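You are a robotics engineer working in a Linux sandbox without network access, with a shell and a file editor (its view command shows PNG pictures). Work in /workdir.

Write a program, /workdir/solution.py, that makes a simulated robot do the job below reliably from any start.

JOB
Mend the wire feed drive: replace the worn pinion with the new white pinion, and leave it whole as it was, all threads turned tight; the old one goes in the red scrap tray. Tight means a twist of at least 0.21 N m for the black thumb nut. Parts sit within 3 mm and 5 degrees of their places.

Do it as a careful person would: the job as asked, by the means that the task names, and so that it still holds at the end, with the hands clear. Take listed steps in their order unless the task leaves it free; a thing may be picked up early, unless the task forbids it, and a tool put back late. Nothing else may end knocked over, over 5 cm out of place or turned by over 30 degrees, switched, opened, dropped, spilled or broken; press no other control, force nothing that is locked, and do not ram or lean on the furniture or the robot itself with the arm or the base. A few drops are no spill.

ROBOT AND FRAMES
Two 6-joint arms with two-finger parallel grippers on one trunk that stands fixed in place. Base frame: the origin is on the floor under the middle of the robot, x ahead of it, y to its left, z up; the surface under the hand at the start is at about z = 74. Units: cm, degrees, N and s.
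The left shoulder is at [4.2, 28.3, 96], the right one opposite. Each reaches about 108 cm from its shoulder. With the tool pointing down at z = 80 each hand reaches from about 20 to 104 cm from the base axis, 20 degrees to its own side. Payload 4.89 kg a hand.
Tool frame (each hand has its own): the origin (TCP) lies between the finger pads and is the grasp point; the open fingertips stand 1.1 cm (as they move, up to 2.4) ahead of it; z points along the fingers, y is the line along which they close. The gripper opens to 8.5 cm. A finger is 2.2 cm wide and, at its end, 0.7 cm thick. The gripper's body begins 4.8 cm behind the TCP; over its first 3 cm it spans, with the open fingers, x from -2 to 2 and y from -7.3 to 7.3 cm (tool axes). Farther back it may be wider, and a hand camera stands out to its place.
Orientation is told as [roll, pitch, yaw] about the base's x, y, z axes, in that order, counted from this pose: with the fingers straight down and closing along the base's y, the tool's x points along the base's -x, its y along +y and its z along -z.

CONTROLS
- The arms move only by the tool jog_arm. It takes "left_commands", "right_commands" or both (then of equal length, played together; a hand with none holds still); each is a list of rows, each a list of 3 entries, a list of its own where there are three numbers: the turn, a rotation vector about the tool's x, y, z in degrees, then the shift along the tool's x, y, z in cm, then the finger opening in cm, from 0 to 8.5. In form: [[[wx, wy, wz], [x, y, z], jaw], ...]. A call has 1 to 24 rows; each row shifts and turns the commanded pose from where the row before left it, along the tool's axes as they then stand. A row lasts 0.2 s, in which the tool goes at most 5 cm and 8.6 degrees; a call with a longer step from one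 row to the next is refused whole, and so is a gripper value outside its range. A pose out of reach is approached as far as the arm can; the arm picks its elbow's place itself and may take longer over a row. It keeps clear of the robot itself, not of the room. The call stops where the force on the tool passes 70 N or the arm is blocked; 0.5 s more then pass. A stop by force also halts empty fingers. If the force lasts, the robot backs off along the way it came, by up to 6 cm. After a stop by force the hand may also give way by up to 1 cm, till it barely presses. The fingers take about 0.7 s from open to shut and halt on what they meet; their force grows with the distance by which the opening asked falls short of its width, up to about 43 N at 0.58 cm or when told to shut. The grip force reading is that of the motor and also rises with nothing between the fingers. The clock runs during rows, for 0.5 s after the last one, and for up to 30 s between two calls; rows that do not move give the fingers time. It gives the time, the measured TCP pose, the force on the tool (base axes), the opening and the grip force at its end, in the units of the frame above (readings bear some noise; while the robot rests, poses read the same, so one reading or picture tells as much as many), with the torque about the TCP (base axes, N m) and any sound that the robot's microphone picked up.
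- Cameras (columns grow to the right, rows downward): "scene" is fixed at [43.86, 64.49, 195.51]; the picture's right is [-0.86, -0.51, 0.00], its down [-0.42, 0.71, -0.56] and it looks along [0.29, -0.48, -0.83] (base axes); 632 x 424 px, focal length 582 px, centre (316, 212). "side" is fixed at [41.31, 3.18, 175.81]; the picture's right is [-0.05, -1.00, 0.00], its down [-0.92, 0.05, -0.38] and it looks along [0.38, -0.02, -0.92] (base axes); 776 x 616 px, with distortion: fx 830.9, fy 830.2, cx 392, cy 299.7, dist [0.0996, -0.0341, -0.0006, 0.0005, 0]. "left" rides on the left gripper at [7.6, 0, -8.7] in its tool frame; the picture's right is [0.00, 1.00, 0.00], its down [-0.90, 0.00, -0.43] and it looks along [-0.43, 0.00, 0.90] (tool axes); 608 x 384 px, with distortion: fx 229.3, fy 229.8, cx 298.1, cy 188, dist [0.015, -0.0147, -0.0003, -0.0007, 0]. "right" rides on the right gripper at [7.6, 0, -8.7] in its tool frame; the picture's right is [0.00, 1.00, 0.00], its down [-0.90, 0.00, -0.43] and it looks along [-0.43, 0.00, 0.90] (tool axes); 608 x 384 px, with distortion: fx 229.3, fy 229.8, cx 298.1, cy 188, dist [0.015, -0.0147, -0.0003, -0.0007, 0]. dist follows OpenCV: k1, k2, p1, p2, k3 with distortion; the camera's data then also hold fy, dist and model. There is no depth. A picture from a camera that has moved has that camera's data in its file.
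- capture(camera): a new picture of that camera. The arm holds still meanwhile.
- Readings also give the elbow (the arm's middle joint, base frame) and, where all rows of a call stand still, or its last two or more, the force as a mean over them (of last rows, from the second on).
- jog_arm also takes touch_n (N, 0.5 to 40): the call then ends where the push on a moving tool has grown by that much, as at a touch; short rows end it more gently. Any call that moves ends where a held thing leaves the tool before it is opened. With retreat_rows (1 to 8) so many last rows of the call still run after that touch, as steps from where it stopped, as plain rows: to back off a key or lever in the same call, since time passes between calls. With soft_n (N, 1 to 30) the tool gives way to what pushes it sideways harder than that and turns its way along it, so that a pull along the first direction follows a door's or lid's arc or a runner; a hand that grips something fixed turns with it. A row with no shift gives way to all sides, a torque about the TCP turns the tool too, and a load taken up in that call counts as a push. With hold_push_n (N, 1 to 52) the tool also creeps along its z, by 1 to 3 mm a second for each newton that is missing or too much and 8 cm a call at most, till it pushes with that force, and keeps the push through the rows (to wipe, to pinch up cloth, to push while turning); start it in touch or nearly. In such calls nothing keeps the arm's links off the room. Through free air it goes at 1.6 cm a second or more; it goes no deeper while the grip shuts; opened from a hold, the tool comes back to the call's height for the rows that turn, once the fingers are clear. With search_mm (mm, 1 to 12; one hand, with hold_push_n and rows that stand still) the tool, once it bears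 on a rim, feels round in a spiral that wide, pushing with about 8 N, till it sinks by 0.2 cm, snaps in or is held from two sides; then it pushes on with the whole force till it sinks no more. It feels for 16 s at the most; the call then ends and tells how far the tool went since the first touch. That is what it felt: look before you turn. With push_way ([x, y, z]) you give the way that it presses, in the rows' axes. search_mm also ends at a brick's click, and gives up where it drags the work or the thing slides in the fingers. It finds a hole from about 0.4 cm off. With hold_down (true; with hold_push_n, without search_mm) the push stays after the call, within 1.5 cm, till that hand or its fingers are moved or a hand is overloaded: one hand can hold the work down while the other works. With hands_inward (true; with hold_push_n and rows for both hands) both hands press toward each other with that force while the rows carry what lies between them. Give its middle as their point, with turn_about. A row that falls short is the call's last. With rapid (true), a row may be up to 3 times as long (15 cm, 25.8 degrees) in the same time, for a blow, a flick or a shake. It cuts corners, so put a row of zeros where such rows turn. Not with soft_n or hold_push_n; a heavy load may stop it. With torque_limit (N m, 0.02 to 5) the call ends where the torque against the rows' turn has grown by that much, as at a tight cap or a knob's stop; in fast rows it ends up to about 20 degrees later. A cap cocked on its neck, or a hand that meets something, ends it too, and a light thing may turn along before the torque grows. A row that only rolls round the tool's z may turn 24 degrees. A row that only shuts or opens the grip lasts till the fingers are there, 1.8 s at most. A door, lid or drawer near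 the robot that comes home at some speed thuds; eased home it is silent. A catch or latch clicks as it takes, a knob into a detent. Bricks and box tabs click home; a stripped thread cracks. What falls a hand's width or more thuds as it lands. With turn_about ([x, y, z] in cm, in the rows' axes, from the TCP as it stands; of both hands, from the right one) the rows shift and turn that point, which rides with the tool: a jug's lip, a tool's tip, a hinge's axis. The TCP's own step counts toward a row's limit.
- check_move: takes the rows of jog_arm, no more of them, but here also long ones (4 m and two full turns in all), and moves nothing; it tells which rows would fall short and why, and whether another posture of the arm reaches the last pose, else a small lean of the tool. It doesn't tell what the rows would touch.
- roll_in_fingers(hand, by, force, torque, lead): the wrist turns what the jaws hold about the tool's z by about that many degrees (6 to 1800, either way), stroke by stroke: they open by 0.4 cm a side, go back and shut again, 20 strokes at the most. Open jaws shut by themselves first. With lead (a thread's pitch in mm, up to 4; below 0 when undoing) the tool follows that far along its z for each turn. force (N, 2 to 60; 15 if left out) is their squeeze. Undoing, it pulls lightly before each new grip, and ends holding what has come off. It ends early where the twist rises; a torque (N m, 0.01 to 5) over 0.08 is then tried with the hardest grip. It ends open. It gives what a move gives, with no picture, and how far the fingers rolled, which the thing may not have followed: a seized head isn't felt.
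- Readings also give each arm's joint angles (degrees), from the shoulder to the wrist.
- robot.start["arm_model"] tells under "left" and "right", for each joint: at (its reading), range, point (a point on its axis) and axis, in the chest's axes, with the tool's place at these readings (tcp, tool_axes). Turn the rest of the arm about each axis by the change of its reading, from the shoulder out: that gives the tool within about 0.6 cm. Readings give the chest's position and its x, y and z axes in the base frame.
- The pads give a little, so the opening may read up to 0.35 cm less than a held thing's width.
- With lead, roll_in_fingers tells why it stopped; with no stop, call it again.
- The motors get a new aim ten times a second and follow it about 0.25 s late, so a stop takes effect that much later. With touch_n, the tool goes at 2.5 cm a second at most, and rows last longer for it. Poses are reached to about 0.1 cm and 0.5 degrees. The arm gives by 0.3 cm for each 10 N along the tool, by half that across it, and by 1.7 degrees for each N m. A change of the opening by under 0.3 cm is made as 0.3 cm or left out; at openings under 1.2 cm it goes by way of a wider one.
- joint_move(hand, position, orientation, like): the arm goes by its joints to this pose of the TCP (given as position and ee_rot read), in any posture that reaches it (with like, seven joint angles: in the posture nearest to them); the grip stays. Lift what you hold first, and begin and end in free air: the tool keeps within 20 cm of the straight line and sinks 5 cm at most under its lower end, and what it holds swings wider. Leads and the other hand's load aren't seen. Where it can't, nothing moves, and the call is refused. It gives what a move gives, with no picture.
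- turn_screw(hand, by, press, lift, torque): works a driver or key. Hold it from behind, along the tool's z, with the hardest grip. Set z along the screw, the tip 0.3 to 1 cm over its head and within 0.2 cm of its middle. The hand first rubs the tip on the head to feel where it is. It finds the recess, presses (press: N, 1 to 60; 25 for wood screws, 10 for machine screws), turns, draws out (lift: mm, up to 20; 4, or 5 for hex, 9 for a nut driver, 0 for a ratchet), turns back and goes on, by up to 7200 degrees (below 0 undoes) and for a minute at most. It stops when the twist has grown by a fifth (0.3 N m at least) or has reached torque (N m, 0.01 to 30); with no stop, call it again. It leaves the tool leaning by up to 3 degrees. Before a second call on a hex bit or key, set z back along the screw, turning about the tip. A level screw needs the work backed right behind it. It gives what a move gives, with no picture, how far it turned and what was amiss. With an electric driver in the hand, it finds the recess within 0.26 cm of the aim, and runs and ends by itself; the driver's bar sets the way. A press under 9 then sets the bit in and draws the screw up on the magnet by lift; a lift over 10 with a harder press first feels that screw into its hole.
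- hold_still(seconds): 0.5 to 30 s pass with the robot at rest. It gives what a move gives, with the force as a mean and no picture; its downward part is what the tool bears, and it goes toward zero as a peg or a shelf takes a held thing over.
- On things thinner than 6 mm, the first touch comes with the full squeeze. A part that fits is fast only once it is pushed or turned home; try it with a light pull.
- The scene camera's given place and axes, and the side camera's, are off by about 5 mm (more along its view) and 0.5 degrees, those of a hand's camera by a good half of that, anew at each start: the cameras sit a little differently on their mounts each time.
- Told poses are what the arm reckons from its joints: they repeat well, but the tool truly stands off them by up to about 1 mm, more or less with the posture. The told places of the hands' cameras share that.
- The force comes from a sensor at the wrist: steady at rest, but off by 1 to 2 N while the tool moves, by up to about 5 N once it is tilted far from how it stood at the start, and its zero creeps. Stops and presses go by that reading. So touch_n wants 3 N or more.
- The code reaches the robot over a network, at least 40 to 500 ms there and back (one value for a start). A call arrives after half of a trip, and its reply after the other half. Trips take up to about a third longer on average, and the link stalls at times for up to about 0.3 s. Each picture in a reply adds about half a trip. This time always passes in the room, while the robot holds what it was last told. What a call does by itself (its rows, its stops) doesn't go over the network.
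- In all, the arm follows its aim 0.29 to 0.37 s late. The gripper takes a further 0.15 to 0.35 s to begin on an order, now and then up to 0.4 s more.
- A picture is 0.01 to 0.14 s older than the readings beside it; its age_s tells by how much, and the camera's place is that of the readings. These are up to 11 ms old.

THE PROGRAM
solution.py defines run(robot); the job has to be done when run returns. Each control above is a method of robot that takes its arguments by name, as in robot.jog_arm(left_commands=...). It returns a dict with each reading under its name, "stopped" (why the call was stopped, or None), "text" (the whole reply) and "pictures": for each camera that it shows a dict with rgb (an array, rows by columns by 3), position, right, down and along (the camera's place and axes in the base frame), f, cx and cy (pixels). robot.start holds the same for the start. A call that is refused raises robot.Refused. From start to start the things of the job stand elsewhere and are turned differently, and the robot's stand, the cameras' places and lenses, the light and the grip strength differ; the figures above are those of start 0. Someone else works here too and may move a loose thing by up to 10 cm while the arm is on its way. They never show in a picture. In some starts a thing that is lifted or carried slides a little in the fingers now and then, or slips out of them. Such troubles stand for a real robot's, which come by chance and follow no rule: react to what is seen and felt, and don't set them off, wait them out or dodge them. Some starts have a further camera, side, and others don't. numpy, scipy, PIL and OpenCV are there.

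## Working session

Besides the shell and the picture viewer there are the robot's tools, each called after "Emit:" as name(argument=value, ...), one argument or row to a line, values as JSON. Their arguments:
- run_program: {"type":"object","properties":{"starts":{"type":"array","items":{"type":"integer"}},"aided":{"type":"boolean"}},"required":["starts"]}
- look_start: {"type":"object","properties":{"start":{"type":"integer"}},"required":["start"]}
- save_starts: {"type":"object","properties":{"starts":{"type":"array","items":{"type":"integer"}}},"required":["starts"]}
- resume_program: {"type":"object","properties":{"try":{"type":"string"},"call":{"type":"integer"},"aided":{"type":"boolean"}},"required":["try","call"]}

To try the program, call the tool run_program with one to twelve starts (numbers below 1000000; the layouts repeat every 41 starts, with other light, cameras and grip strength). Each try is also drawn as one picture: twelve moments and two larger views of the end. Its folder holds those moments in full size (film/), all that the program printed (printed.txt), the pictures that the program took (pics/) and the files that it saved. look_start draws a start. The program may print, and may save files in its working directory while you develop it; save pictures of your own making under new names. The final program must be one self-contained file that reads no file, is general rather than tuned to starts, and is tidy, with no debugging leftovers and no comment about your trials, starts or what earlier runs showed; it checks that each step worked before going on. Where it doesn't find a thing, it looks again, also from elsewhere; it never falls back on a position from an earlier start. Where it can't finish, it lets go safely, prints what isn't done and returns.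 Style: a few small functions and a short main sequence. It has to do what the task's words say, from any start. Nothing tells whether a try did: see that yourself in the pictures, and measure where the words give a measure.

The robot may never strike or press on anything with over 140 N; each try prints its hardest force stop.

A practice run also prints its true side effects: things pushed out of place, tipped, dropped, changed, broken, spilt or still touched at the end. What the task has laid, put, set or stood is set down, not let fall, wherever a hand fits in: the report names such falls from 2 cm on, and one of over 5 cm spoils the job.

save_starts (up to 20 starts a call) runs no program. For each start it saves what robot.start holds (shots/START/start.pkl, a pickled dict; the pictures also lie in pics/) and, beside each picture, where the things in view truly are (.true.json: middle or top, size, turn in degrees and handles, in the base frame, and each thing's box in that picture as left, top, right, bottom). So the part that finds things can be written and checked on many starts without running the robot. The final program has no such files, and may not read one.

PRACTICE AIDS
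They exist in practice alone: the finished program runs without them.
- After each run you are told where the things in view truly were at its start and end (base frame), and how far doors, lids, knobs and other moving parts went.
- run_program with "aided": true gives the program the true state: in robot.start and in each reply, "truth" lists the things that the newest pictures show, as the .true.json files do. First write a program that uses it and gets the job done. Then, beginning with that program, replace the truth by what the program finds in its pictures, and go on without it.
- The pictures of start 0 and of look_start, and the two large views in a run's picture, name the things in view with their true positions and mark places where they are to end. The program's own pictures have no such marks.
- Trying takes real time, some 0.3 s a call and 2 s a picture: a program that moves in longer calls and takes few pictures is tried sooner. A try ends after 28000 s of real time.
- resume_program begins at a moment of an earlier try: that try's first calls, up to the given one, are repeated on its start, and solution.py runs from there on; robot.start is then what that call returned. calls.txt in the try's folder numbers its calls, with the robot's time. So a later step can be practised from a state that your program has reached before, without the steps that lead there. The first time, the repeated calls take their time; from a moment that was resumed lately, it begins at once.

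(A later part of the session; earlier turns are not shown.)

```bash
cd /workdir && cat build.sh && wc -l src/*.py && cat src/0_head.py src/a_eye.py
```

```text
#!/bin/sh
# build.sh dev|final
cd /workdir
if [ "$1" = final ]; then cat src/[0a-z]_*.py | grep -v '#DEV$' > solution.py
else cat src/0_*.py dev/hooks.py src/[a-z]_*.py $2 dev/tail.py > solution.py; fi
python -m py_compile solution.py && wc -l solution.py
   16 src/0_head.py
  315 src/a_eye.py
  101 src/b_things.py
  117 src/c_arm.py
  223 src/d_find.py
  252 src/e_act.py
   99 src/z_job.py
 1123 total
"""Mends the wire feed drive: strips it, scraps the worn pinion and builds it up with the white one.

Units are cm, degrees and N. Poses are 4 x 4 matrices, in the base frame unless told otherwise.
Things are found by their colour and then placed exactly by fitting their edges to a hand's picture.
"""
from dataclasses import dataclass, replace
from itertools import product
from typing import NamedTuple

import cv2
import numpy as np
from numpy.linalg import inv, norm
from scipy.ndimage import label, maximum_filter1d
from scipy.spatial.distance import cdist
from scipy.spatial.transform import Rotation

# ------------------------------------------------------------------ geometry

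DOWN = np.diag([-1.0, 1.0, -1.0, 1.0])


def pose(x=0.0, y=0.0, z=0.0, roll=0.0, pitch=0.0, yaw=0.0):
    T = np.eye(4)
    T[:3, :3] = Rotation.from_euler("xyz", [roll, pitch, yaw], degrees=True).as_matrix()
    T[:3, 3] = x, y, z
    return T


def numbers(T):
    """The six numbers that pose() takes."""
    return np.r_[T[:3, 3], Rotation.from_matrix(T[:3, :3]).as_euler("xyz", degrees=True)]


def apply(T, points):
    return np.asarray(points, float) @ T[:3, :3].T + T[:3, 3]


def apart(A, B):
    """The level distance between two poses."""
    return norm(A[:2, 3] - B[:2, 3])


def raised(T, z):
    """The pose, brought to height z."""
    return pose(z=z - T[2, 3]) @ T


def yaw_of(T):
    return np.degrees(np.arctan2(-T[0, 1], T[1, 1]))


def tilt_of(T):
    return np.degrees(np.arccos(np.clip(T[2, 2], -1, 1)))


class Piece(NamedTuple):
    """A shape is a list of upright discs and boxes; those without height are mere markings."""
    is_round: bool
    centre: np.ndarray
    half: np.ndarray
    teeth: float = 0.0      # by which 15 teeth stand out of a disc


def disc(r, z0, z1, x=0.0, y=0.0, teeth=0.0):
    return Piece(True, np.array([x, y, (z0 + z1) / 2]), np.array([r, r, (z1 - z0) / 2]), teeth)


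def box(half_x, half_y, z0, z1, x=0.0, y=0.0):
    return Piece(False, np.array([x, y, (z0 + z1) / 2]), np.array([half_x, half_y, (z1 - z0) / 2]))


def solids(shape):
    return [piece for piece in shape if piece.half[2] > 0]


def entry(shape, origin, rays, margin):
    """Where each ray first enters the shape, in ray lengths (inf: never)."""
    is_round, centre, half, _ = (np.array(column)[:, None] for column in zip(*solids(shape)))
    start, half = origin - centre, half + margin
    rays = np.where(np.abs(rays) < 1e-9, 1e-9, rays)
    near, far = ((-np.sign(rays) * half - start) / rays).max(2), ((np.sign(rays) * half - start) / rays).min(2)
    a, b = (rays[:, :2] ** 2).sum(1), start[:, 0, :2] @ rays[:, :2].T
    chord = np.sqrt(np.maximum(b * b - a * ((start[..., :2] ** 2).sum(2) - half[..., 0] ** 2), 0))
    near = np.where(is_round, np.maximum(near, (-b - chord) / a), near)
    far = np.where(is_round, np.minimum(far, (chord - b) / a), far)
    return np.where((near < far) & (near > 0), near, np.inf).min(0)


def depth(bodies, eye, rays, margin=0.0):
    """Where rays from the eye first meet one of the bodies. A body is a pair of shape and pose."""
    return np.min([entry(shape, apply(inv(T), eye), rays @ T[:3, :3], margin) for shape, T in bodies], axis=0)


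def tops(bodies, points, margin=0.0):
    """The height of the highest body over or under each point (-inf: there is none)."""
    eye = points[0] + [0, 0, 1e4]
    return eye[2] + (points - eye)[:, 2] * depth(bodies, eye, points - eye, margin)


def edges(shape, eye=(99, 0, 0)):
    """Points on the shape's edges and outlines, with their tangents, for an eye in its frame."""
    points, tangents, lines = [], [], []
    for is_round, centre, half, teeth in shape:
        up = half * [0, 0, 1]
        faces = [centre - up, centre + up] if half[2] else [centre]
        if is_round:
            a = np.linspace(0, 2 * np.pi, 90 if teeth else int(np.clip(half[0] * 32, 16, 64)), endpoint=False)
            ring = (half[0] + teeth * np.cos(7.5 * a[:, None]) ** 2) * np.c_[np.cos(a), np.sin(a), 0 * a]
            chords = np.roll(ring, 1, 0) - np.roll(ring, -1, 0)
            points += [face + ring for face in faces]
            tangents += [chords / norm(chords, axis=1)[:, None]] * len(faces)
            x, y, _ = eye - centre
            a = np.arctan2(y, x) + np.array([-1, 1]) * np.arccos(half[0] / max(half[0], np.hypot(x, y)))
            corners = half[0] * np.c_[np.cos(a), np.sin(a), 0 * a]
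        else:
            corners = half * [[1, 1, 0], [1, -1, 0], [-1, -1, 0], [-1, 1, 0]]
            lines += [(face + corners[k], face + corners[k - 1]) for face in faces for k in range(4)]
        lines += [(faces[0] + corner, faces[1] + corner) for corner in corners if half[2]]
    starts, ends = np.transpose(lines, (1, 0, 2))
    lengths = norm(ends - starts, axis=1, keepdims=True)
    counts = np.clip(lengths // 0.2, 2, 40)
    line, k = np.nonzero(np.arange(40) < counts)
    points.append(starts[line] + (ends - starts)[line] * (k[:, None] + 0.5) / counts[line])
    return np.vstack(points), np.vstack([*tangents, ((ends - starts) / lengths)[line]])


def bounds(shape, T):
    """The low and the high corner of the box round the shape at T."""
    points = apply(T, edges([piece._replace(teeth=0.0) for piece in shape])[0])
    return points.min(0), points.max(0)


def rested(shape, T, z):
    """The pose, raised or sunk until the shape's lowest point is at height z."""
    return pose(z=z - bounds(shape, T)[0][2]) @ T


def distance(shape, points):
    """How near the points come to the shape; below zero inside it."""
    nearest = np.inf
    for is_round, centre, half, _ in solids(shape):
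        out = np.abs(points - centre)
        out = np.c_[norm(out[:, :2], axis=1), out[:, 2]] - half[1:] if is_round else out - half
        nearest = min(nearest, (norm(np.maximum(out, 0), axis=1) + np.minimum(out.max(1), 0)).min())
    return nearest


def gap(body, others):
    """The least gap between a body and the others."""
    return min(distance(shape, apply(inv(T) @ U, np.vstack([other[0].centre, edges(solids(other))[0]])))
               for each in others for (shape, T), (other, U) in ((body, each), (each, body)))


def gripper(opening):
    """The fingers, the palm and the camera in the tool's frame, a little oversize."""
    tip = np.sqrt(5.715 ** 2 - (opening / 2 - 0.48) ** 2) - 3.35
    shape = [box(3.8, 3.8, -16, -6.6), box(2.2, 3.0, -12, -6.6, x=7.6)]
    for side in (-1, 1):
        shape += [box(1.15, 0.42, tip - 3.8, tip, y=side * (opening / 2 + 0.33)),
                  box(0.9, 0.5, tip - 4, tip - 0.7, y=side * (opening / 2 + 1.0)),
                  box(1.8, 1.0, -8, tip - 3.7, y=side * (opening / 2 + 1.05)),
                  box(1.6, 2.1, -8, tip - 4.7, y=side * (opening / 2 + 2.8))]
    return shape


# -------------------------------------------------------------------- seeing

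MAT = np.array([64.0, 100.0, 84.0])


def colour_masks(rgb):
    """Which pixels show which colour, with the light's cast taken out by way of the green mat."""
    rgb = cv2.GaussianBlur(rgb, (0, 0), 0.9) + 1
    hue, sat, _ = cv2.split(cv2.cvtColor(rgb, cv2.COLOR_RGB2HSV))
    green = rgb[(np.abs(hue - 145) < 45) & (sat > 0.18)]
    if len(green) > 2000:
        rgb = (rgb * MAT / MAT[1] / np.median(green / green[:, 1:2], axis=0)).astype(np.float32)
    hue, sat, value = cv2.split(cv2.cvtColor(rgb, cv2.COLOR_RGB2HSV))

    def tinted(middle, span, least):
        return (np.abs((hue - middle + 180) % 360 - 180) < span) & (sat > least)

    mat = tinted(154, 24, 0.22)
    lit = mat & (value > 30)
    light = cv2.blur(np.where(lit, value, 0.01 * np.median(value)), (61, 61)) / cv2.blur(np.where(lit, 1, 0.01), (61, 61))
    brown = tinted(23, 14, 0.3)
    return {"mat": mat, "red": tinted(-2, 14, 0.5), "brass": tinted(62, 29, 0.4), "brown": brown,
            "blue": tinted(222, 20, 0.35), "steel": (sat < 0.2) | brown,
            "black": ~mat & (sat < 0.35) & (value < 0.95 * light) | (value < 0.33 * light),
            "white": (sat < 0.2) & (value > 0.6 * light)}


def grain_of(rgb):
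    """Which way an edge runs through each pixel, as a vector of twice its angle that is as long as it is clear."""
    doubled = ((cv2.Sobel(rgb, -1, 1, 0) + 1j * cv2.Sobel(rgb, -1, 0, 1)) ** 2).sum(2) / 64
    doubled /= np.maximum(np.abs(doubled), 3 * (rgb.mean(2) + 15))
    return cv2.GaussianBlur(np.dstack([doubled.real, doubled.imag]), (0, 0), 0.7)


class View:
    """One picture of a hand's camera, with the hand that stands in it."""

    def __init__(self, picture, tool, opening, correction):
        self.rgb = picture["rgb"].astype(np.float32)
        self.size = np.array(self.rgb.shape[1::-1])
        self.colours, self.grain = colour_masks(self.rgb), grain_of(self.rgb)
        self.lens = np.array([[picture["f"], 0, picture["cx"]],
                              [0, picture.get("fy", picture["f"]), picture["cy"]], [0, 0, 1]])
        self.distortion = np.array(picture.get("dist", np.zeros(5)), float)
        told = np.eye(4)
        told[:3] = np.c_[picture["right"], picture["down"], picture["along"], picture["position"]]
        self.correction, self.camera = correction, told @ correction
        self.eye = self.camera[:3, 3]
        self.hand = (gripper(opening), tool)

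    def project(self, points):
        seen = apply(inv(self.camera), points)
        x, y = (seen[:, :2] / np.maximum(seen[:, 2:], 1e-3)).T
        k1, k2, p1, p2, k3 = self.distortion
        r2 = np.minimum(x * x + y * y, 3.0)
        k = 1 + r2 * (k1 + r2 * (k2 + r2 * k3))
        x, y = x * k + 2 * p1 * x * y + p2 * (r2 + 2 * x * x), y * k + p1 * (r2 + 2 * y * y) + 2 * p2 * x * y
        return np.c_[x, y, np.ones(len(x))] @ self.lens[:2].T

    def rays(self, pixels):
        flat = cv2.undistortPoints(np.asarray(pixels, float).reshape(-1, 1, 2), self.lens, self.distortion)[:, 0]
        return np.c_[flat, np.ones(len(flat))] @ self.camera[:3, :3].T

    def shows(self, points, bodies, margin=-0.02):
        """Which of the points lie in the picture, hidden neither by the hand nor by the bodies."""
        pixels = self.project(points)
        inside = ((pixels > 6) & (pixels < self.size - 6)).all(1)
        return inside & (depth([self.hand, *bodies], self.eye, points - self.eye, margin) > 0.999)

    def sample(self, image, points):
        x, y = np.clip(self.project(points).round(), 0, self.size - 1).astype(int).T
        return image[y, x]

    def patches(self, colour, z, bridge=0.3):
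        """The patches of a colour as rectangles at height z: (pose with y along its length, length, width)."""
        size = max(1, int(bridge * self.lens[0, 0] / (self.eye[2] - z))) | 1
        mask = cv2.morphologyEx(self.colours[colour].astype(np.uint8), cv2.MORPH_OPEN, np.ones((3, 3)))
        mask = cv2.morphologyEx(mask, cv2.MORPH_CLOSE, cv2.getStructuringElement(cv2.MORPH_ELLIPSE, (size, size)))
        for outline in cv2.findContours(mask, cv2.RETR_CCOMP, cv2.CHAIN_APPROX_NONE)[0]:
            rays = self.rays(outline)
            if cv2.contourArea(outline, True) < -20 and rays[:, 2].max() < -0.2:
                flat = self.eye[:2] + rays[:, :2] * (z - self.eye[2]) / rays[:, 2:]
                (x, y), sides, angle = cv2.minAreaRect(flat.astype(np.float32))
                yield pose(x, y, z, yaw=angle - 90 * (sides[0] > sides[1])), max(sides), min(sides)

    def outline(self, shape, T, others):
        """The shape's visible edge points, their pixels, their normals there, and the length that each stands for."""
        points, tangents = edges(shape, apply(inv(T), self.eye))
        pixels = self.project(apply(T, points))
        along = self.project(apply(T, points + 0.01 * tangents)) - pixels
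        keep = self.shows(apply(T, points), [(shape, T), *others]) & (norm(along, axis=1) > 0.01)
        points, pixels, along = points[keep], pixels[keep], along[keep]
        crowd = np.exp(-cdist(pixels, pixels, "sqeuclidean") / 4).sum(1)
        return points, pixels, along[:, ::-1] * [1, -1] / norm(along, axis=1)[:, None], 1 / crowd

    def discount(self, bodies):
        """Wipes the edges of things that are known, so that nothing else is seen in them."""
        for shape, T in bodies:
            _, pixels, normals, _ = self.outline(shape, T, bodies)
            for pixel, along in zip(pixels, 4 * normals[:, ::-1] * [1, -1]):
                cv2.line(self.grain, (pixel - along).round().astype(int), (pixel + along).round().astype(int), (0, 0), 2)

    def support(self, shape, T, others, shifts):
        """How much of the shape's outline lies along edges in the picture, for each level shift of it."""
        points, pixels, normals, lengths = self.outline(shape, T, others)
        if not len(points):
            return np.zeros(len(shifts))
        slopes = [self.project(apply(T, points) + step) - self.project(apply(T, points) - step) for step in np.eye(3)[:2]]
        at = (pixels + np.tensordot(shifts / 2, slopes, 1)).astype(np.float32)
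        doubled = (normals @ [1, 1j]) ** 2
        wanted = np.c_[doubled.real, doubled.imag] * lengths[:, None]
        return np.tensordot(cv2.remap(self.grain, at, None, cv2.INTER_LINEAR), wanted) - 0.2 * lengths.sum()

    def match(self, pixels, normals, reach):
        """Where the picture has an edge along each normal, in pixels from the given one, and how clearly (0 to 1)."""
        offsets = np.arange(-reach - 1, reach + 1.01, 0.5)
        at = (pixels[:, None] + offsets[:, None] * normals[:, None]).astype(np.float32)
        colour = cv2.remap(self.rgb, at, None, cv2.INTER_CUBIC, borderMode=cv2.BORDER_REPLICATE)
        step = norm(colour[:, 2:] - colour[:, :-2], axis=2)
        peak = (step[:, 1:-1] >= step[:, :-2]) & (step[:, 1:-1] > step[:, 2:])
        best = (peak * np.sqrt(step[:, 1:-1]) * np.exp(-(offsets[2:-2] / (1.2 * reach)) ** 2)).argmax(1)
        rows = np.arange(len(best))
        a, b, c = (step[rows, best + k] for k in range(3))
        clarity = peak[rows, best] * b / np.sqrt(colour[rows, best + 2].mean(1).clip(0) + 15) / 2
        return offsets[2 + best] + 0.25 * np.clip((a - c) / (a - 2 * b + c - 1e-6), -1, 1), np.minimum(clarity, 1) ** 2


def best_shifted(views, shape, poses):
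    """Of these poses, each shifted about on a level grid, the one that the views support best, after its support."""
    shifts = np.mgrid[-2:2.1:0.2, -2:2.1:0.2].reshape(2, -1).T
    supports = np.array([sum(view.support(shape, T, [], shifts) for view in views) for T in poses])
    k, shift = np.unravel_index(supports.argmax(), supports.shape)
    return supports.max(), pose(*shifts[shift]) @ poses[k]


def fit(views, shape, start, spread, reaches, others=()):
    """Fits a shape's edges to the views; gives its pose, the camera's correction, and the length found and sought.

    spread tells how far off the start may be: six numbers for the pose (base axes), then six for the camera.
    reaches tells, round by round, how many pixels far an edge is looked for.
    """
    spread = np.r_[spread, np.zeros(12 - len(spread))]
    free, x = np.flatnonzero(spread), np.zeros(12)
    pivot = pose(*apply(start, shape[0].centre))

    def moved(x):
        return pivot @ pose(*x[:6]) @ inv(pivot) @ start

    def placed(view, x):
        return view.camera @ inv(view.camera @ pose(*x[6:])) @ moved(x)

    for reach in reaches:
        normal, pull = np.diag(spread[free] ** -2.0), -x[free] / spread[free] ** 2
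        found = sought = 0.0
        for view in views:
            points, pixels, normals, lengths = view.outline(shape, placed(view, x), others)
            if len(points):
                miss, clarity = view.match(pixels, normals, reach)
                nudged = [view.project(apply(placed(view, x + 1e-4 * np.eye(12)[k]), points)) for k in free]
                slopes = ((nudged - pixels) * normals).sum(2) / 1e-4
                weight = 2 * lengths * clarity / (1 + (miss / (0.35 * reach)) ** 2) / reach ** 2
                normal, pull = normal + (slopes * weight) @ slopes.T, pull + slopes @ (weight * miss)
                found, sought = found + lengths @ (clarity * np.exp(-(miss / 1.2) ** 2)), sought + lengths.sum()
        x[free] += np.linalg.solve(normal, pull)
    return moved(x), pose(*x[6:]), found, sought
```

```bash
cd /workdir && cat src/b_things.py src/c_arm.py
```

```text
# ---------------------------------------------------------------- the things

# The drive's frame lies on the table under the pinion's shaft, with x toward the motor.
PLATE = [box(6.73, 9.7, 0, 7.07, x=2.17)]
FRAME = PLATE + [piece for s in (-1, 1) for piece in (
    disc(1.51, 7.8, 9.11, 6.72, 3.81 * s), box(0.83, 0.83, 7, 9.39, 2.07, 8.14 * s),
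    disc(0.49, 7.09, 7.09, -3.61, 8.83 * s), disc(0.49, 7.09, 7.09, 8.03, 8.83 * s))]
FITTINGS = [disc(0.33, 7, 9.9), box(1.1, 1.0, 7, 8, x=3.45), box(0.55, 0.32, 8, 9.9, x=3.45), box(4.2, 2.7, 0, 6, x=13)] + [
    piece for s in (-1, 1) for piece in (
        disc(1.7, 7, 7.85, y=3.2 * s), disc(0.62, 7, 10.3, y=3.2 * s), disc(0.36, 7, 12.8, y=3.2 * s),
        disc(1.5, 7, 9, 6.72, 3.81 * s), box(0.6, 2.0, 7, 7.7, 6.72, 5.9 * s), disc(0.55, 7.7, 8.2, 6.72, 7.2 * s), box(0.3, 1.85, 8.1, 8.7, 2.07, 7.95 * s))]
CARD = [box(5, 40, 0, 6, x=20), box(5, 40, 6, 28, x=22)]     # somewhere in here stands the instruction card
TRAY = [box(5, 7, 0, 0.4)] + [piece for s in (-1, 1) for piece in (box(0.15, 7, 0, 3, x=4.85 * s), box(5, 0.15, 0, 3, y=6.85 * s))]
TABLE = 74.0
PLATE_TOP, BAR_TOP, TRAY_FLOOR = 7.05, 11.4, 0.4
LOW, CLEAR = 4.5, 13.8      # over the table: above all loose parts, and above all of the drive
TRAVEL = 17.5               # over the table: the tool's height on its way
ROUND = tuple(range(0, 360, 30))


@dataclass(eq=False)
class Part:
    """A loose part. Its frame lies in its underside, on the axis of its bore."""
    name: str
    colour: str
    shape: list
    seat: np.ndarray            # its place in the drive's frame
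    grip: np.ndarray            # the tool's pose in its frame
    width: float                # between the fingers
    turns: tuple                # about its axis, that leave it as it is
    rests: tuple                # roll and pitch with which it can lie if it is not upright
    pose: np.ndarray = None     # where it was last known to be
    settled: bool = True        # in its place as it should be
    misses: tuple = ()          # the tool's poses in the tries that failed since it was last lifted

    @property
    def body(self):
        return self.shape, self.pose


def make_parts():
    """The drive's parts in the order in which they come off, and the new pinion."""
    nut = Part("thumb nut", "black", [disc(1.38, 0.5, 1.6), disc(0.9, 0, 0.5), disc(0.41, 1.6, 1.6), disc(0.41, 0, 0)],
               pose(z=BAR_TOP), pose(z=2.62) @ DOWN, 2.7, ROUND, ((0, 90), (0, 180)))
    bar = Part("bearing bar", "red", [box(1.5, 5.2, 0, 1), *[disc(0.46, z, z, y=y) for z in (0, 1) for y in (-3.2, 3.2)]],
               pose(z=10.4), pose(z=2.52, yaw=90) @ DOWN, 3.0, (0, 180), ((0, -90),))
    roller = Part("feed roller", "steel", [disc(1.96, 0, 1.42), disc(1.16, 1.42, 2.43), disc(0.72, 2.43, 2.43), disc(0.72, 0, 0),
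                                           disc(1.45, 1.42, 1.42), disc(1.73, 1.42, 1.42), disc(1.96, 0.6, 0.6), disc(1.96, 0.82, 0.82)],
                  pose(z=7.9), pose(z=3.88, yaw=90) @ DOWN, 2.28, ROUND, ((0, 90), (0, 128), (0, 180)))
    guide = Part("wire guide", "brass", [box(1.14, 0.9, 0, 2.33), box(0.59, 0.89, 0, 1.0, x=-1.73),
                                         box(0.68, 0.43, 2.33, 2.33), box(0.68, 0.43, 0, 0)],
                 pose(3.45, 0, 8.0), pose(z=3.0) @ DOWN, 1.82, (0,), ((90, 0), (-90, 0), (0, 90), (0, -90), (0, -132), (0, 180)))
    cap = Part("cap", "blue", [disc(0.91, 0, 1.23), disc(0.4, 0, 0)],
               pose(z=9.0), pose(z=2.52, yaw=90) @ DOWN, 1.88, ROUND, ((0, 90), (0, 180)))
    worn = Part("worn pinion", "brown", [disc(1.42, 0, 0.8), disc(0.92, 0.8, 1.9), disc(0.42, 1.9, 1.9), disc(0.42, 0, 0)],
                pose(z=7.1), pose(z=3.32, yaw=90) @ DOWN, 1.85, ROUND, ((0, 90), (0, 114), (0, 180)))
    new = replace(worn, name="white pinion", colour="white", shape=[disc(1.42, 0, 0.8, teeth=0.25), *worn.shape[1:]],
                  seat=pose(z=7.1, yaw=15), grip=pose(z=3.32, yaw=75) @ DOWN, turns=tuple(range(0, 360, 24)), settled=False)

    def pair(part):
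        return [replace(part, name=f"{side} {part.name}", seat=pose(y=y) @ part.seat)
                for side, y in (("right", -3.2), ("left", 3.2))]

    return [*pair(nut), bar, *pair(roller), guide, cap, worn], new


class Bench:
    """What is known of the table: the poses of the drive, the tray and the parts, and the bare places."""

    def __init__(self, parts):
        self.parts, self.drive, self.tray, self.places = parts, None, None, []

    @property
    def table(self):
        return TABLE if self.drive is None else self.drive[2, 3]

    def bodies(self, but=None):
        """All that can hide something or be run into."""
        fixed = [(FRAME + FITTINGS, self.drive), (CARD, self.drive), (TRAY, self.tray)]
        return [(shape, T) for shape, T in fixed + [p.body for p in self.parts if p is not but] if T is not None]

    def over_drive(self, T, margin=0.0):
        return distance(PLATE, apply(inv(self.drive), [T[:3, 3]]) * [1, 1, 0]) <= margin

    def over_tray(self, T):
        return self.tray is not None and (np.abs(apply(inv(self.tray), T[:3, 3])[:2]) < (4.7, 6.7)).all()

    def over_seat(self, part):
        """How far up its post the part sits (inf: it is not on its post)."""
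        seat = self.drive @ part.seat
        turned = min(abs(yaw_of(inv(seat) @ part.pose @ pose(yaw=turn))) for turn in part.turns) * (len(part.turns) < 3)
        on_post = apart(seat, part.pose) < 0.3 and tilt_of(part.pose) < 5 and turned < 5
        return abs((part.pose - seat)[2, 3]) if on_post else np.inf


def whole_drive(parts):
    """The shape that the assembled drive shows from above."""
    shown = [p for p in parts if p.colour in ("black", "red", "brass")]
    return FRAME + [piece._replace(centre=apply(p.seat, piece.centre)) for p in shown for piece in p.shape]


# ------------------------------------------------------------------- the arm

class Trouble(Exception):
    """A step went wrong; a fresh look and another try may mend it."""


class OutOfReach(Trouble):
    """This hand cannot see or take a part; the other one may."""


def hand_pose(x, y, z, yaw=0.0, pitch=0.0, roll=0.0):
    return pose(x, y, z, roll, pitch, yaw) @ DOWN


def between(A, B, length, angle=8):
    """The tool's poses on its way from A to B, no further apart than this length and angle."""
    a, b = numbers(A @ DOWN), numbers(B @ DOWN)
    count = max(norm((b - a)[:3]) / length, norm((b - a)[3:]) / angle, 1)
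    return [pose(*each) @ DOWN for each in np.linspace(a, b, int(np.ceil(count)) + 1)]


class Arm:
    def __init__(self, robot, side):
        self.robot, self.side, self.outward = robot, side, 1 if side == "left" else -1
        self.other = None
        self.correction = np.eye(4)     # from the camera's told place to its true one
        self.part = self.hold = None    # what the fingers carry, and its pose in the tool's frame
        self.least_width = 0.0          # below which they have lost it
        self.sounds = []
        self.read(robot.start)
        self.jaw = self.width

    def read(self, reply):
        self.tool = pose(*reply[f"{self.side}_position"], *reply[f"{self.side}_ee_rot"]) @ DOWN
        self.width = reply[f"{self.side}_grip_width"]
        self.twist = reply[f"{self.side}_wrist_torque"][2]
        self.stopped = reply.get("stopped") or ""
        self.sounds.append(reply.get("heard") or "")
        self.reply = reply  #DEV

    def ask(self, control, **arguments):
        try:
            return control(**arguments)
        except self.robot.Refused as refusal:
            raise Trouble(f"the robot refused: {refusal}")

    def steps(self, goals, length, angle=8):
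        """The steps that lead by way of these poses, each a pose in the tool's frame."""
        way = [self.tool]
        for goal in goals:
            way += between(way[-1], goal, length, angle)[1:]
        return [inv(A) @ B for A, B in zip(way, way[1:])]

    def commands(self, steps):
        turns = Rotation.from_matrix([step[:3, :3] for step in steps]).as_rotvec(degrees=True)
        jaw = float(min(self.jaw, 8.5))
        return {f"{self.side}_commands": [[turn.tolist(), step[:3, 3].tolist(), jaw] for turn, step in zip(turns, steps)]}

    def reaches(self, goal):
        text = self.ask(self.robot.check_move, **self.commands(self.steps([goal], 30, 60)))["text"]
        if "fall short" in text: note("unreachable", numbers(goal @ DOWN), text[:150])  #DEV
        return "fall short" not in text

    def play(self, steps, **options):
        """Plays steps and tells whether they were stopped."""
        for first in range(0, len(steps), 24):
            self.read(self.ask(self.robot.jog_arm, **self.commands(steps[first:first + 24]), **options))
            trace(self, options)  #DEV
            if self.part and (self.width < self.least_width or "left the tool" in self.stopped):
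                raise Trouble(f"the {self.forget_part().name} slipped from the fingers")
            if self.stopped:
                return True
        return False

    def forget_part(self):
        part, self.part = self.part, None
        part.pose = self.tool @ self.hold
        return part

    def move(self, *goals, within=0.4):
        """Goes through free air by way of the given poses, and eases into the last."""
        for way in (goals, goals[-1:]):
            *steps, last = self.steps(way, 2.5 if self.part else 4.0)
            most = pose(*0.6 * numbers(last))
            if self.play([*steps, most, inv(most) @ last, np.eye(4)]):
                break
            if norm((self.tool - goals[-1])[:3, 3]) < within:
                return
        raise Trouble(f"the {self.side} hand did not get to {goals[-1][:3, 3].round()}")

    def feel(self, goal, force):
        """Goes slowly toward a pose until it meets that force. Tells whether it did."""
        return self.play(self.steps([goal], 0.3), touch_n=force)

    def spin(self, degrees, sink=0.0, per_row=24.0, **options):
        """Rolls clockwise as seen from above while it sinks. Gives the degrees rolled."""
        rows, before = max(1, int(np.ceil(abs(degrees) / per_row))), yaw_of(self.tool)
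        self.play([pose(z=sink / rows, yaw=degrees / rows)] * rows, **options)
        return before - yaw_of(self.tool)

    def grip(self, opening):
        self.jaw = opening
        self.play([np.eye(4)])

    def travel(self, goal, z, within=0.4):
        """Goes to a pose, and on the way keeps at height z or over it."""
        rise = [raised(self.tool, z)] if self.tool[2, 3] < z - 0.3 else []
        self.move(*rise, *([raised(goal, z)] if goal[2, 3] < z else []), goal, within=within)

    def look_from(self, goal, z):
        self.jaw = 8.5
        self.travel(goal, z, within=np.inf)
        picture = self.ask(self.robot.capture, camera=self.side)["pictures"][self.side]
        keep_view(self, picture)  #DEV
        return View(picture, self.tool, self.width, self.correction)
```

```bash
cd /workdir && cat src/d_find.py
```

```text
# ------------------------------------------------------------------- finding

FINGERTIPS = 2.38   # shut, ahead of the tool's origin
SEARCH = [(-12, 0), (2, 17), (2, -17), (-24, 16), (-24, -16), (-10, 36), (-10, -34), (8, 0)]


def survey(arm, bench, places):
    """Wide views of the table from these places, one after the other."""
    for x, y in places:
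        yield arm.look_from(hand_pose(x, y, bench.table + 32, pitch=-15), bench.table + TRAVEL)


def drive_in(view, shape):
    """The drive's pose if the view shows it, going by its red bar."""
    guesses = [raised(T, TABLE) @ pose(yaw=turn) for T, length, width in view.patches("red", TABLE + BAR_TOP, 3.5)
               if 8.5 < length < 12.5 and width < 6.5 for turn in (0, 180)]
    fits = [fit([view], shape, T, (1, 1, 0.5, 0, 0, 10), (9, 7, 5, 4, 3, 2, 2)) for T in guesses]
    fits = [(found, T) for T, _, found, sought in fits if found > max(0.35 * sought, 25)]
    note("drive_in", [(round(a), numbers(T)) for a, T in fits])  #DEV
    return max(fits, key=lambda pair: pair[0])[1] if fits else None


def tray_in(view, table):
    """The tray's pose if the view shows it whole."""
    for T, length, width in view.patches("red", table + 3, 1.0):
        corners = apply(T, [[-5, -7, 0], [-5, 7, 0], [5, -7, 0], [5, 7, 0]])
        if 12.5 < length < 17.5 and 8.5 < width < 13 and view.shows(corners, []).all():
            return fit([view], TRAY, raised(T, table), (1, 1, 0, 0, 0, 8), (9, 6, 4, 3, 2))[0]
    return None


def views_round(arm, T, yaws):
    x, y, z = T[:3, 3]
    return [arm.look_from(hand_pose(x, y + 2.5 * (-1) ** k, z + TRAVEL + 0.5, yaw), z + TRAVEL) for k, yaw in enumerate(yaws)]


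def calibrate(arm, views, shape, T):
    """Learns from views all round a thing both where it is and where the camera sits on the hand."""
    spread = (1, 1, 0, 0, 0, 3, 0.3, 0.3, 0.3, 0.4, 0.4, 0.4)
    T, correction, found, sought = fit(views, shape, best_shifted(views, shape, [T])[1], spread, (12, 9, 7, 5, 4, 3, 2, 2, 2))
    note("calibrate", numbers(T), numbers(correction), found, sought)  #DEV
    if found <= 0.45 * sought:
        raise Trouble(f"the {arm.side} camera's views do not agree")
    arm.correction = views[0].correction @ correction
    return T


def find_drive(arm, bench):
    """Finds the drive by eye and its height by touch."""
    shape = whole_drive(bench.parts)
    for view in survey(arm, bench, [(66, 12), (66, 32), (66, -8), (54, 12), (76, 22)]):
        T = drive_in(view, shape)
        if T is not None:
            break
    else:
        raise Trouble("the drive was not found")
    views = views_round(arm, raised(T, TABLE), (-135, -45, 45, 130))
    T = calibrate(arm, views, shape, raised(T, TABLE))
    tips_on_bar = T @ hand_pose(0, 0, BAR_TOP + FINGERTIPS, 90)
    arm.grip(0.0)
    arm.travel(pose(z=2) @ tips_on_bar, TABLE + TRAVEL)
    if not arm.feel(pose(z=-2) @ tips_on_bar, 4):
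        raise Trouble("the drive was not felt where it was seen")
    bench.drive = calibrate(arm, views, shape, pose(z=(arm.tool - tips_on_bar)[2, 3]) @ T)
    arm.move(raised(arm.tool, bench.table + TRAVEL))
    for part in bench.parts:
        if part.settled:
            part.pose = bench.drive @ part.seat
    return True


def find_tray(arm, bench):
    """Finds the tray. The first time, the hand also learns from it where its camera sits."""
    x, y = (bench.drive @ pose(0, 30 * arm.outward) if bench.tray is None else bench.tray)[:2, 3]
    for view in survey(arm, bench, [(x - 8, y), (x - 8, y - 15), (x - 8, y + 15), (x - 20, y)]):
        T = tray_in(view, bench.table)
        note("tray", None if T is None else numbers(T))  #DEV
        if T is not None:
            bench.tray = calibrate(arm, views_round(arm, T, (-120, -40, 40, 120)), TRAY, T) if bench.tray is None else T
            return True
    raise Trouble("the tray was not found")


def find_bare_places(arm, bench):
    """Notes where the mat in front of the drive is bare."""
    view = arm.look_from(bench.drive @ hand_pose(-16, 0, TRAVEL + 8), bench.table + TRAVEL)
    patch = np.mgrid[-3:3.1:0.3, -3:3.1:0.3, 0:1].reshape(3, -1).T
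    places = [bench.drive @ pose(x, y) for x in range(-28, -13, 2) for y in range(-24, 33, 2)]
    bench.places = [T for T in places
                    if view.sample(view.colours["mat"], apply(T, patch)).min() > 0.5 and view.shows(apply(T, patch), []).all()]


def spots(view, bench, part):
    """Places 3 cm apart, on the table or the plate, where the view shows the part's colour on nothing that is known."""
    grid = np.mgrid[-45:15:0.25, -60:60:0.25, 1:2]
    ground = grid.reshape(3, -1).T
    on_plate = (np.abs(ground - PLATE[0].centre) < PLATE[0].half).all(1)
    points = apply(bench.drive, ground + np.outer(on_plate, [0, 0, PLATE_TOP]))
    seen = view.sample(view.colours[part.colour], points)
    seen[seen] = view.shows(points[seen], bench.bodies(but=part), 0.5)
    lumps = label((seen & ~on_plate).reshape(grid.shape[1:]))[0].ravel()
    seen &= on_plate | (np.bincount(lumps)[lumps] < 1200)
    cells, counts = np.unique(np.c_[3 * np.round(points[:, :2] / 3), on_plate][seen], axis=0, return_counts=True)
    return {(x, y, bench.table + PLATE_TOP * high + TRAY_FLOOR * bench.over_tray(pose(x, y))) for x, y, high in cells[counts > 7]}


def lying_poses(part):
    """For each way in which the part can lie on a level floor: its poses, with its middle over the origin."""
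    span = norm(np.subtract(*bounds(part.shape, np.eye(4))))
    for roll, pitch in ((0, 0), *part.rests):
        T = pose(roll=roll, pitch=pitch)
        low, high = bounds(part.shape, T)
        if pitch % 180 or len(part.turns) < 3:
            yaws = np.arange(0, 360, 50 / span)
        else:
            yaws = range(0, 24, 4) if part.shape[0].teeth else [0]
        yield [pose(yaw=yaw) @ pose(*-(low + high)[:2] / 2, -low[2]) @ T for yaw in yaws]


def leaning_poses(part, T):
    """Poses near T that a part may take where it leans on something."""
    middle, floor = pose(*apply(T, part.shape[0].centre)), bounds(part.shape, T)[0][2]
    return [rested(part.shape, middle @ pose(roll=roll, pitch=pitch) @ inv(middle) @ T, floor + rise)
            for roll, pitch, rise in product(range(-30, 31, 15), range(-30, 31, 15), (0, 0.8))]


def can_lie(bench, part, T):
    """Whether the part would neither float at T nor stick in something."""
    others = bench.bodies(but=part)
    ground = max(bench.table, *tops(others, apply(T, [part.shape[0].centre])))
    return bounds(part.shape, T)[0][2] < ground + 1.5 and gap((part.shape, T), others) > -0.5


def guesses(views, bench, part, near):
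    """The likeliest poses of the part near a place, each with its spread and the trust that it deserves."""
    turn = 10 * (part.turns != ROUND)
    yield bench.drive @ part.seat, (0.1, 0.1, 0.5, 0, 0, turn), 1.3
    places = [pose(*spot) for spot in set().union(*[spots(view, bench, part) for view in views])]
    ranked = [best_shifted(views, part.shape, place @ np.array(poses))
              for place, poses in product(places, lying_poses(part)) if apart(place, near) < 8]
    tried = []
    for _, T in sorted(ranked, key=lambda pair: -pair[0]):
        if len(tried) < 8 and all(norm(T - other) > 0.6 for other in tried) and can_lie(bench, part, T):
            tried.append(T)
            yield T, (0.3, 0.3, 0.03, 0, 0, 10 * (tilt_of(T) % 180 > 1) or turn), 1.0
            if gap((part.shape, T), bench.bodies(but=part)) < 0.3:
                _, T = best_shifted(views, part.shape, leaning_poses(part, T))
                if can_lie(bench, part, T):
                    yield T, (0.3, 0.3, 0.3, 8, 8, 8), 0.85


def colours_seen(view, part, T, others):
    """Whether the part's colour is seen, for each pixel that it would cover at T, and for each pixel round those."""
    corners = view.project(apply(T, edges(part.shape)[0]))
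    low, high = np.clip([corners.min(0) - 8, corners.max(0) + 8], 0, view.size - 1).astype(int)
    pixels = np.mgrid[low[0]:high[0] + 1, low[1]:high[1] + 1].reshape(2, -1).T
    rays = view.rays(pixels)
    rest = depth([view.hand, *others], view.eye, rays)
    inner, outer = (depth([(part.shape, T)], view.eye, rays, margin) < rest for margin in (0, 0.6))
    coloured = view.colours[part.colour][pixels[:, 1], pixels[:, 0]]
    return coloured[inner], coloured[outer & ~inner]


def rate(views, bench, part, start, spread, trust):
    """Fits the part to the views. Gives a score, above zero if it is believable, and the pose."""
    others = bench.bodies(but=part)
    T, _, found, sought = fit(views, part.shape, start, spread, (5, 4, 3, 2, 2), others)
    if sought < 15:
        return 0.0, T
    inner, outer = (np.concatenate([[0], *each]) for each in zip(*[colours_seen(view, part, T, others) for view in views]))
    support = sum(view.support(part.shape, T, others, np.zeros((1, 2)))[0] for view in views)
    score = found + support - 0.5 * sought + 0.6 * np.sqrt(len(inner)) * (inner.mean() - outer.mean())
    RANKS.append((score * trust, found / sought, support, inner.mean(), T, outer.mean(), sought))  #DEV
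    return score * trust * (inner.mean() > 0.4), T


def part_in(views, bench, part, near):
    """The part's pose if the views show it near a place."""
    for view in views:
        view.discount(bench.bodies(but=part))
    score, T = max((rate(views, bench, part, *guess) for guess in guesses(views, bench, part, near)), key=lambda pair: pair[0])
    show_ranks(RANKS, bench, part); RANKS.clear()  #DEV
    return T if score > 0 else None


def leads(arm, bench, part):
    """Where to look closely for a part: where it was last, then where wide views show its colour, on the table first."""
    last, places = bench.drive if part.pose is None else part.pose, []
    if part.pose is not None:
        yield last
    for x, y in SEARCH:
        view = arm.look_from(bench.drive @ hand_pose(x, arm.outward * y, TRAVEL + 8), bench.table + TRAVEL)
        places = sorted(places + [pose(*spot) for spot in spots(view, bench, part)], key=lambda T: apart(T, last))
        yield from (T for T in places if T[2, 3] < bench.table + 1)
    yield from places


def close_views(arm, bench, part, T):
    """Views from both sides of a place, low where there is room; after a miss, from elsewhere than before."""
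    x, y, _ = apply(inv(bench.drive), T[:3, 3])
    stands = [bench.drive @ hand_pose(min(x, 8) - 3 * (len(part.misses) % 3), y + side, 10) for side in (5, -5)]
    if any(bench.over_drive(T, 9) or not arm.reaches(T) for T in stands):
        stands = [raised(T, bench.table + TRAVEL) for T in stands]
    return [arm.look_from(stands[0], bench.table + TRAVEL), arm.look_from(stands[1], stands[1][2, 3])]


def find(arm, bench, part):
    """Finds where a part is and how it lies. After three misses it looks everywhere else instead."""
    looked = [part.pose] if len(part.misses) % 4 == 3 and part.pose is not None else []
    for lead in leads(arm, bench, part):
        if all(apart(lead, T) > 5 for T in looked):
            looked.append(lead)
            T = part_in(close_views(arm, bench, part, lead), bench, part, lead)
            if T is not None and apart(T, lead) > 4:
                T = part_in(close_views(arm, bench, part, T), bench, part, T)
            if T is not None:
                note("found", part.name, numbers(inv(bench.drive) @ T), "tilt", round(tilt_of(T)))  #DEV
                part.pose = T
                return
    part.misses += (arm.tool,)
    raise OutOfReach(f"the {arm.side} hand did not find the {part.name}")
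```

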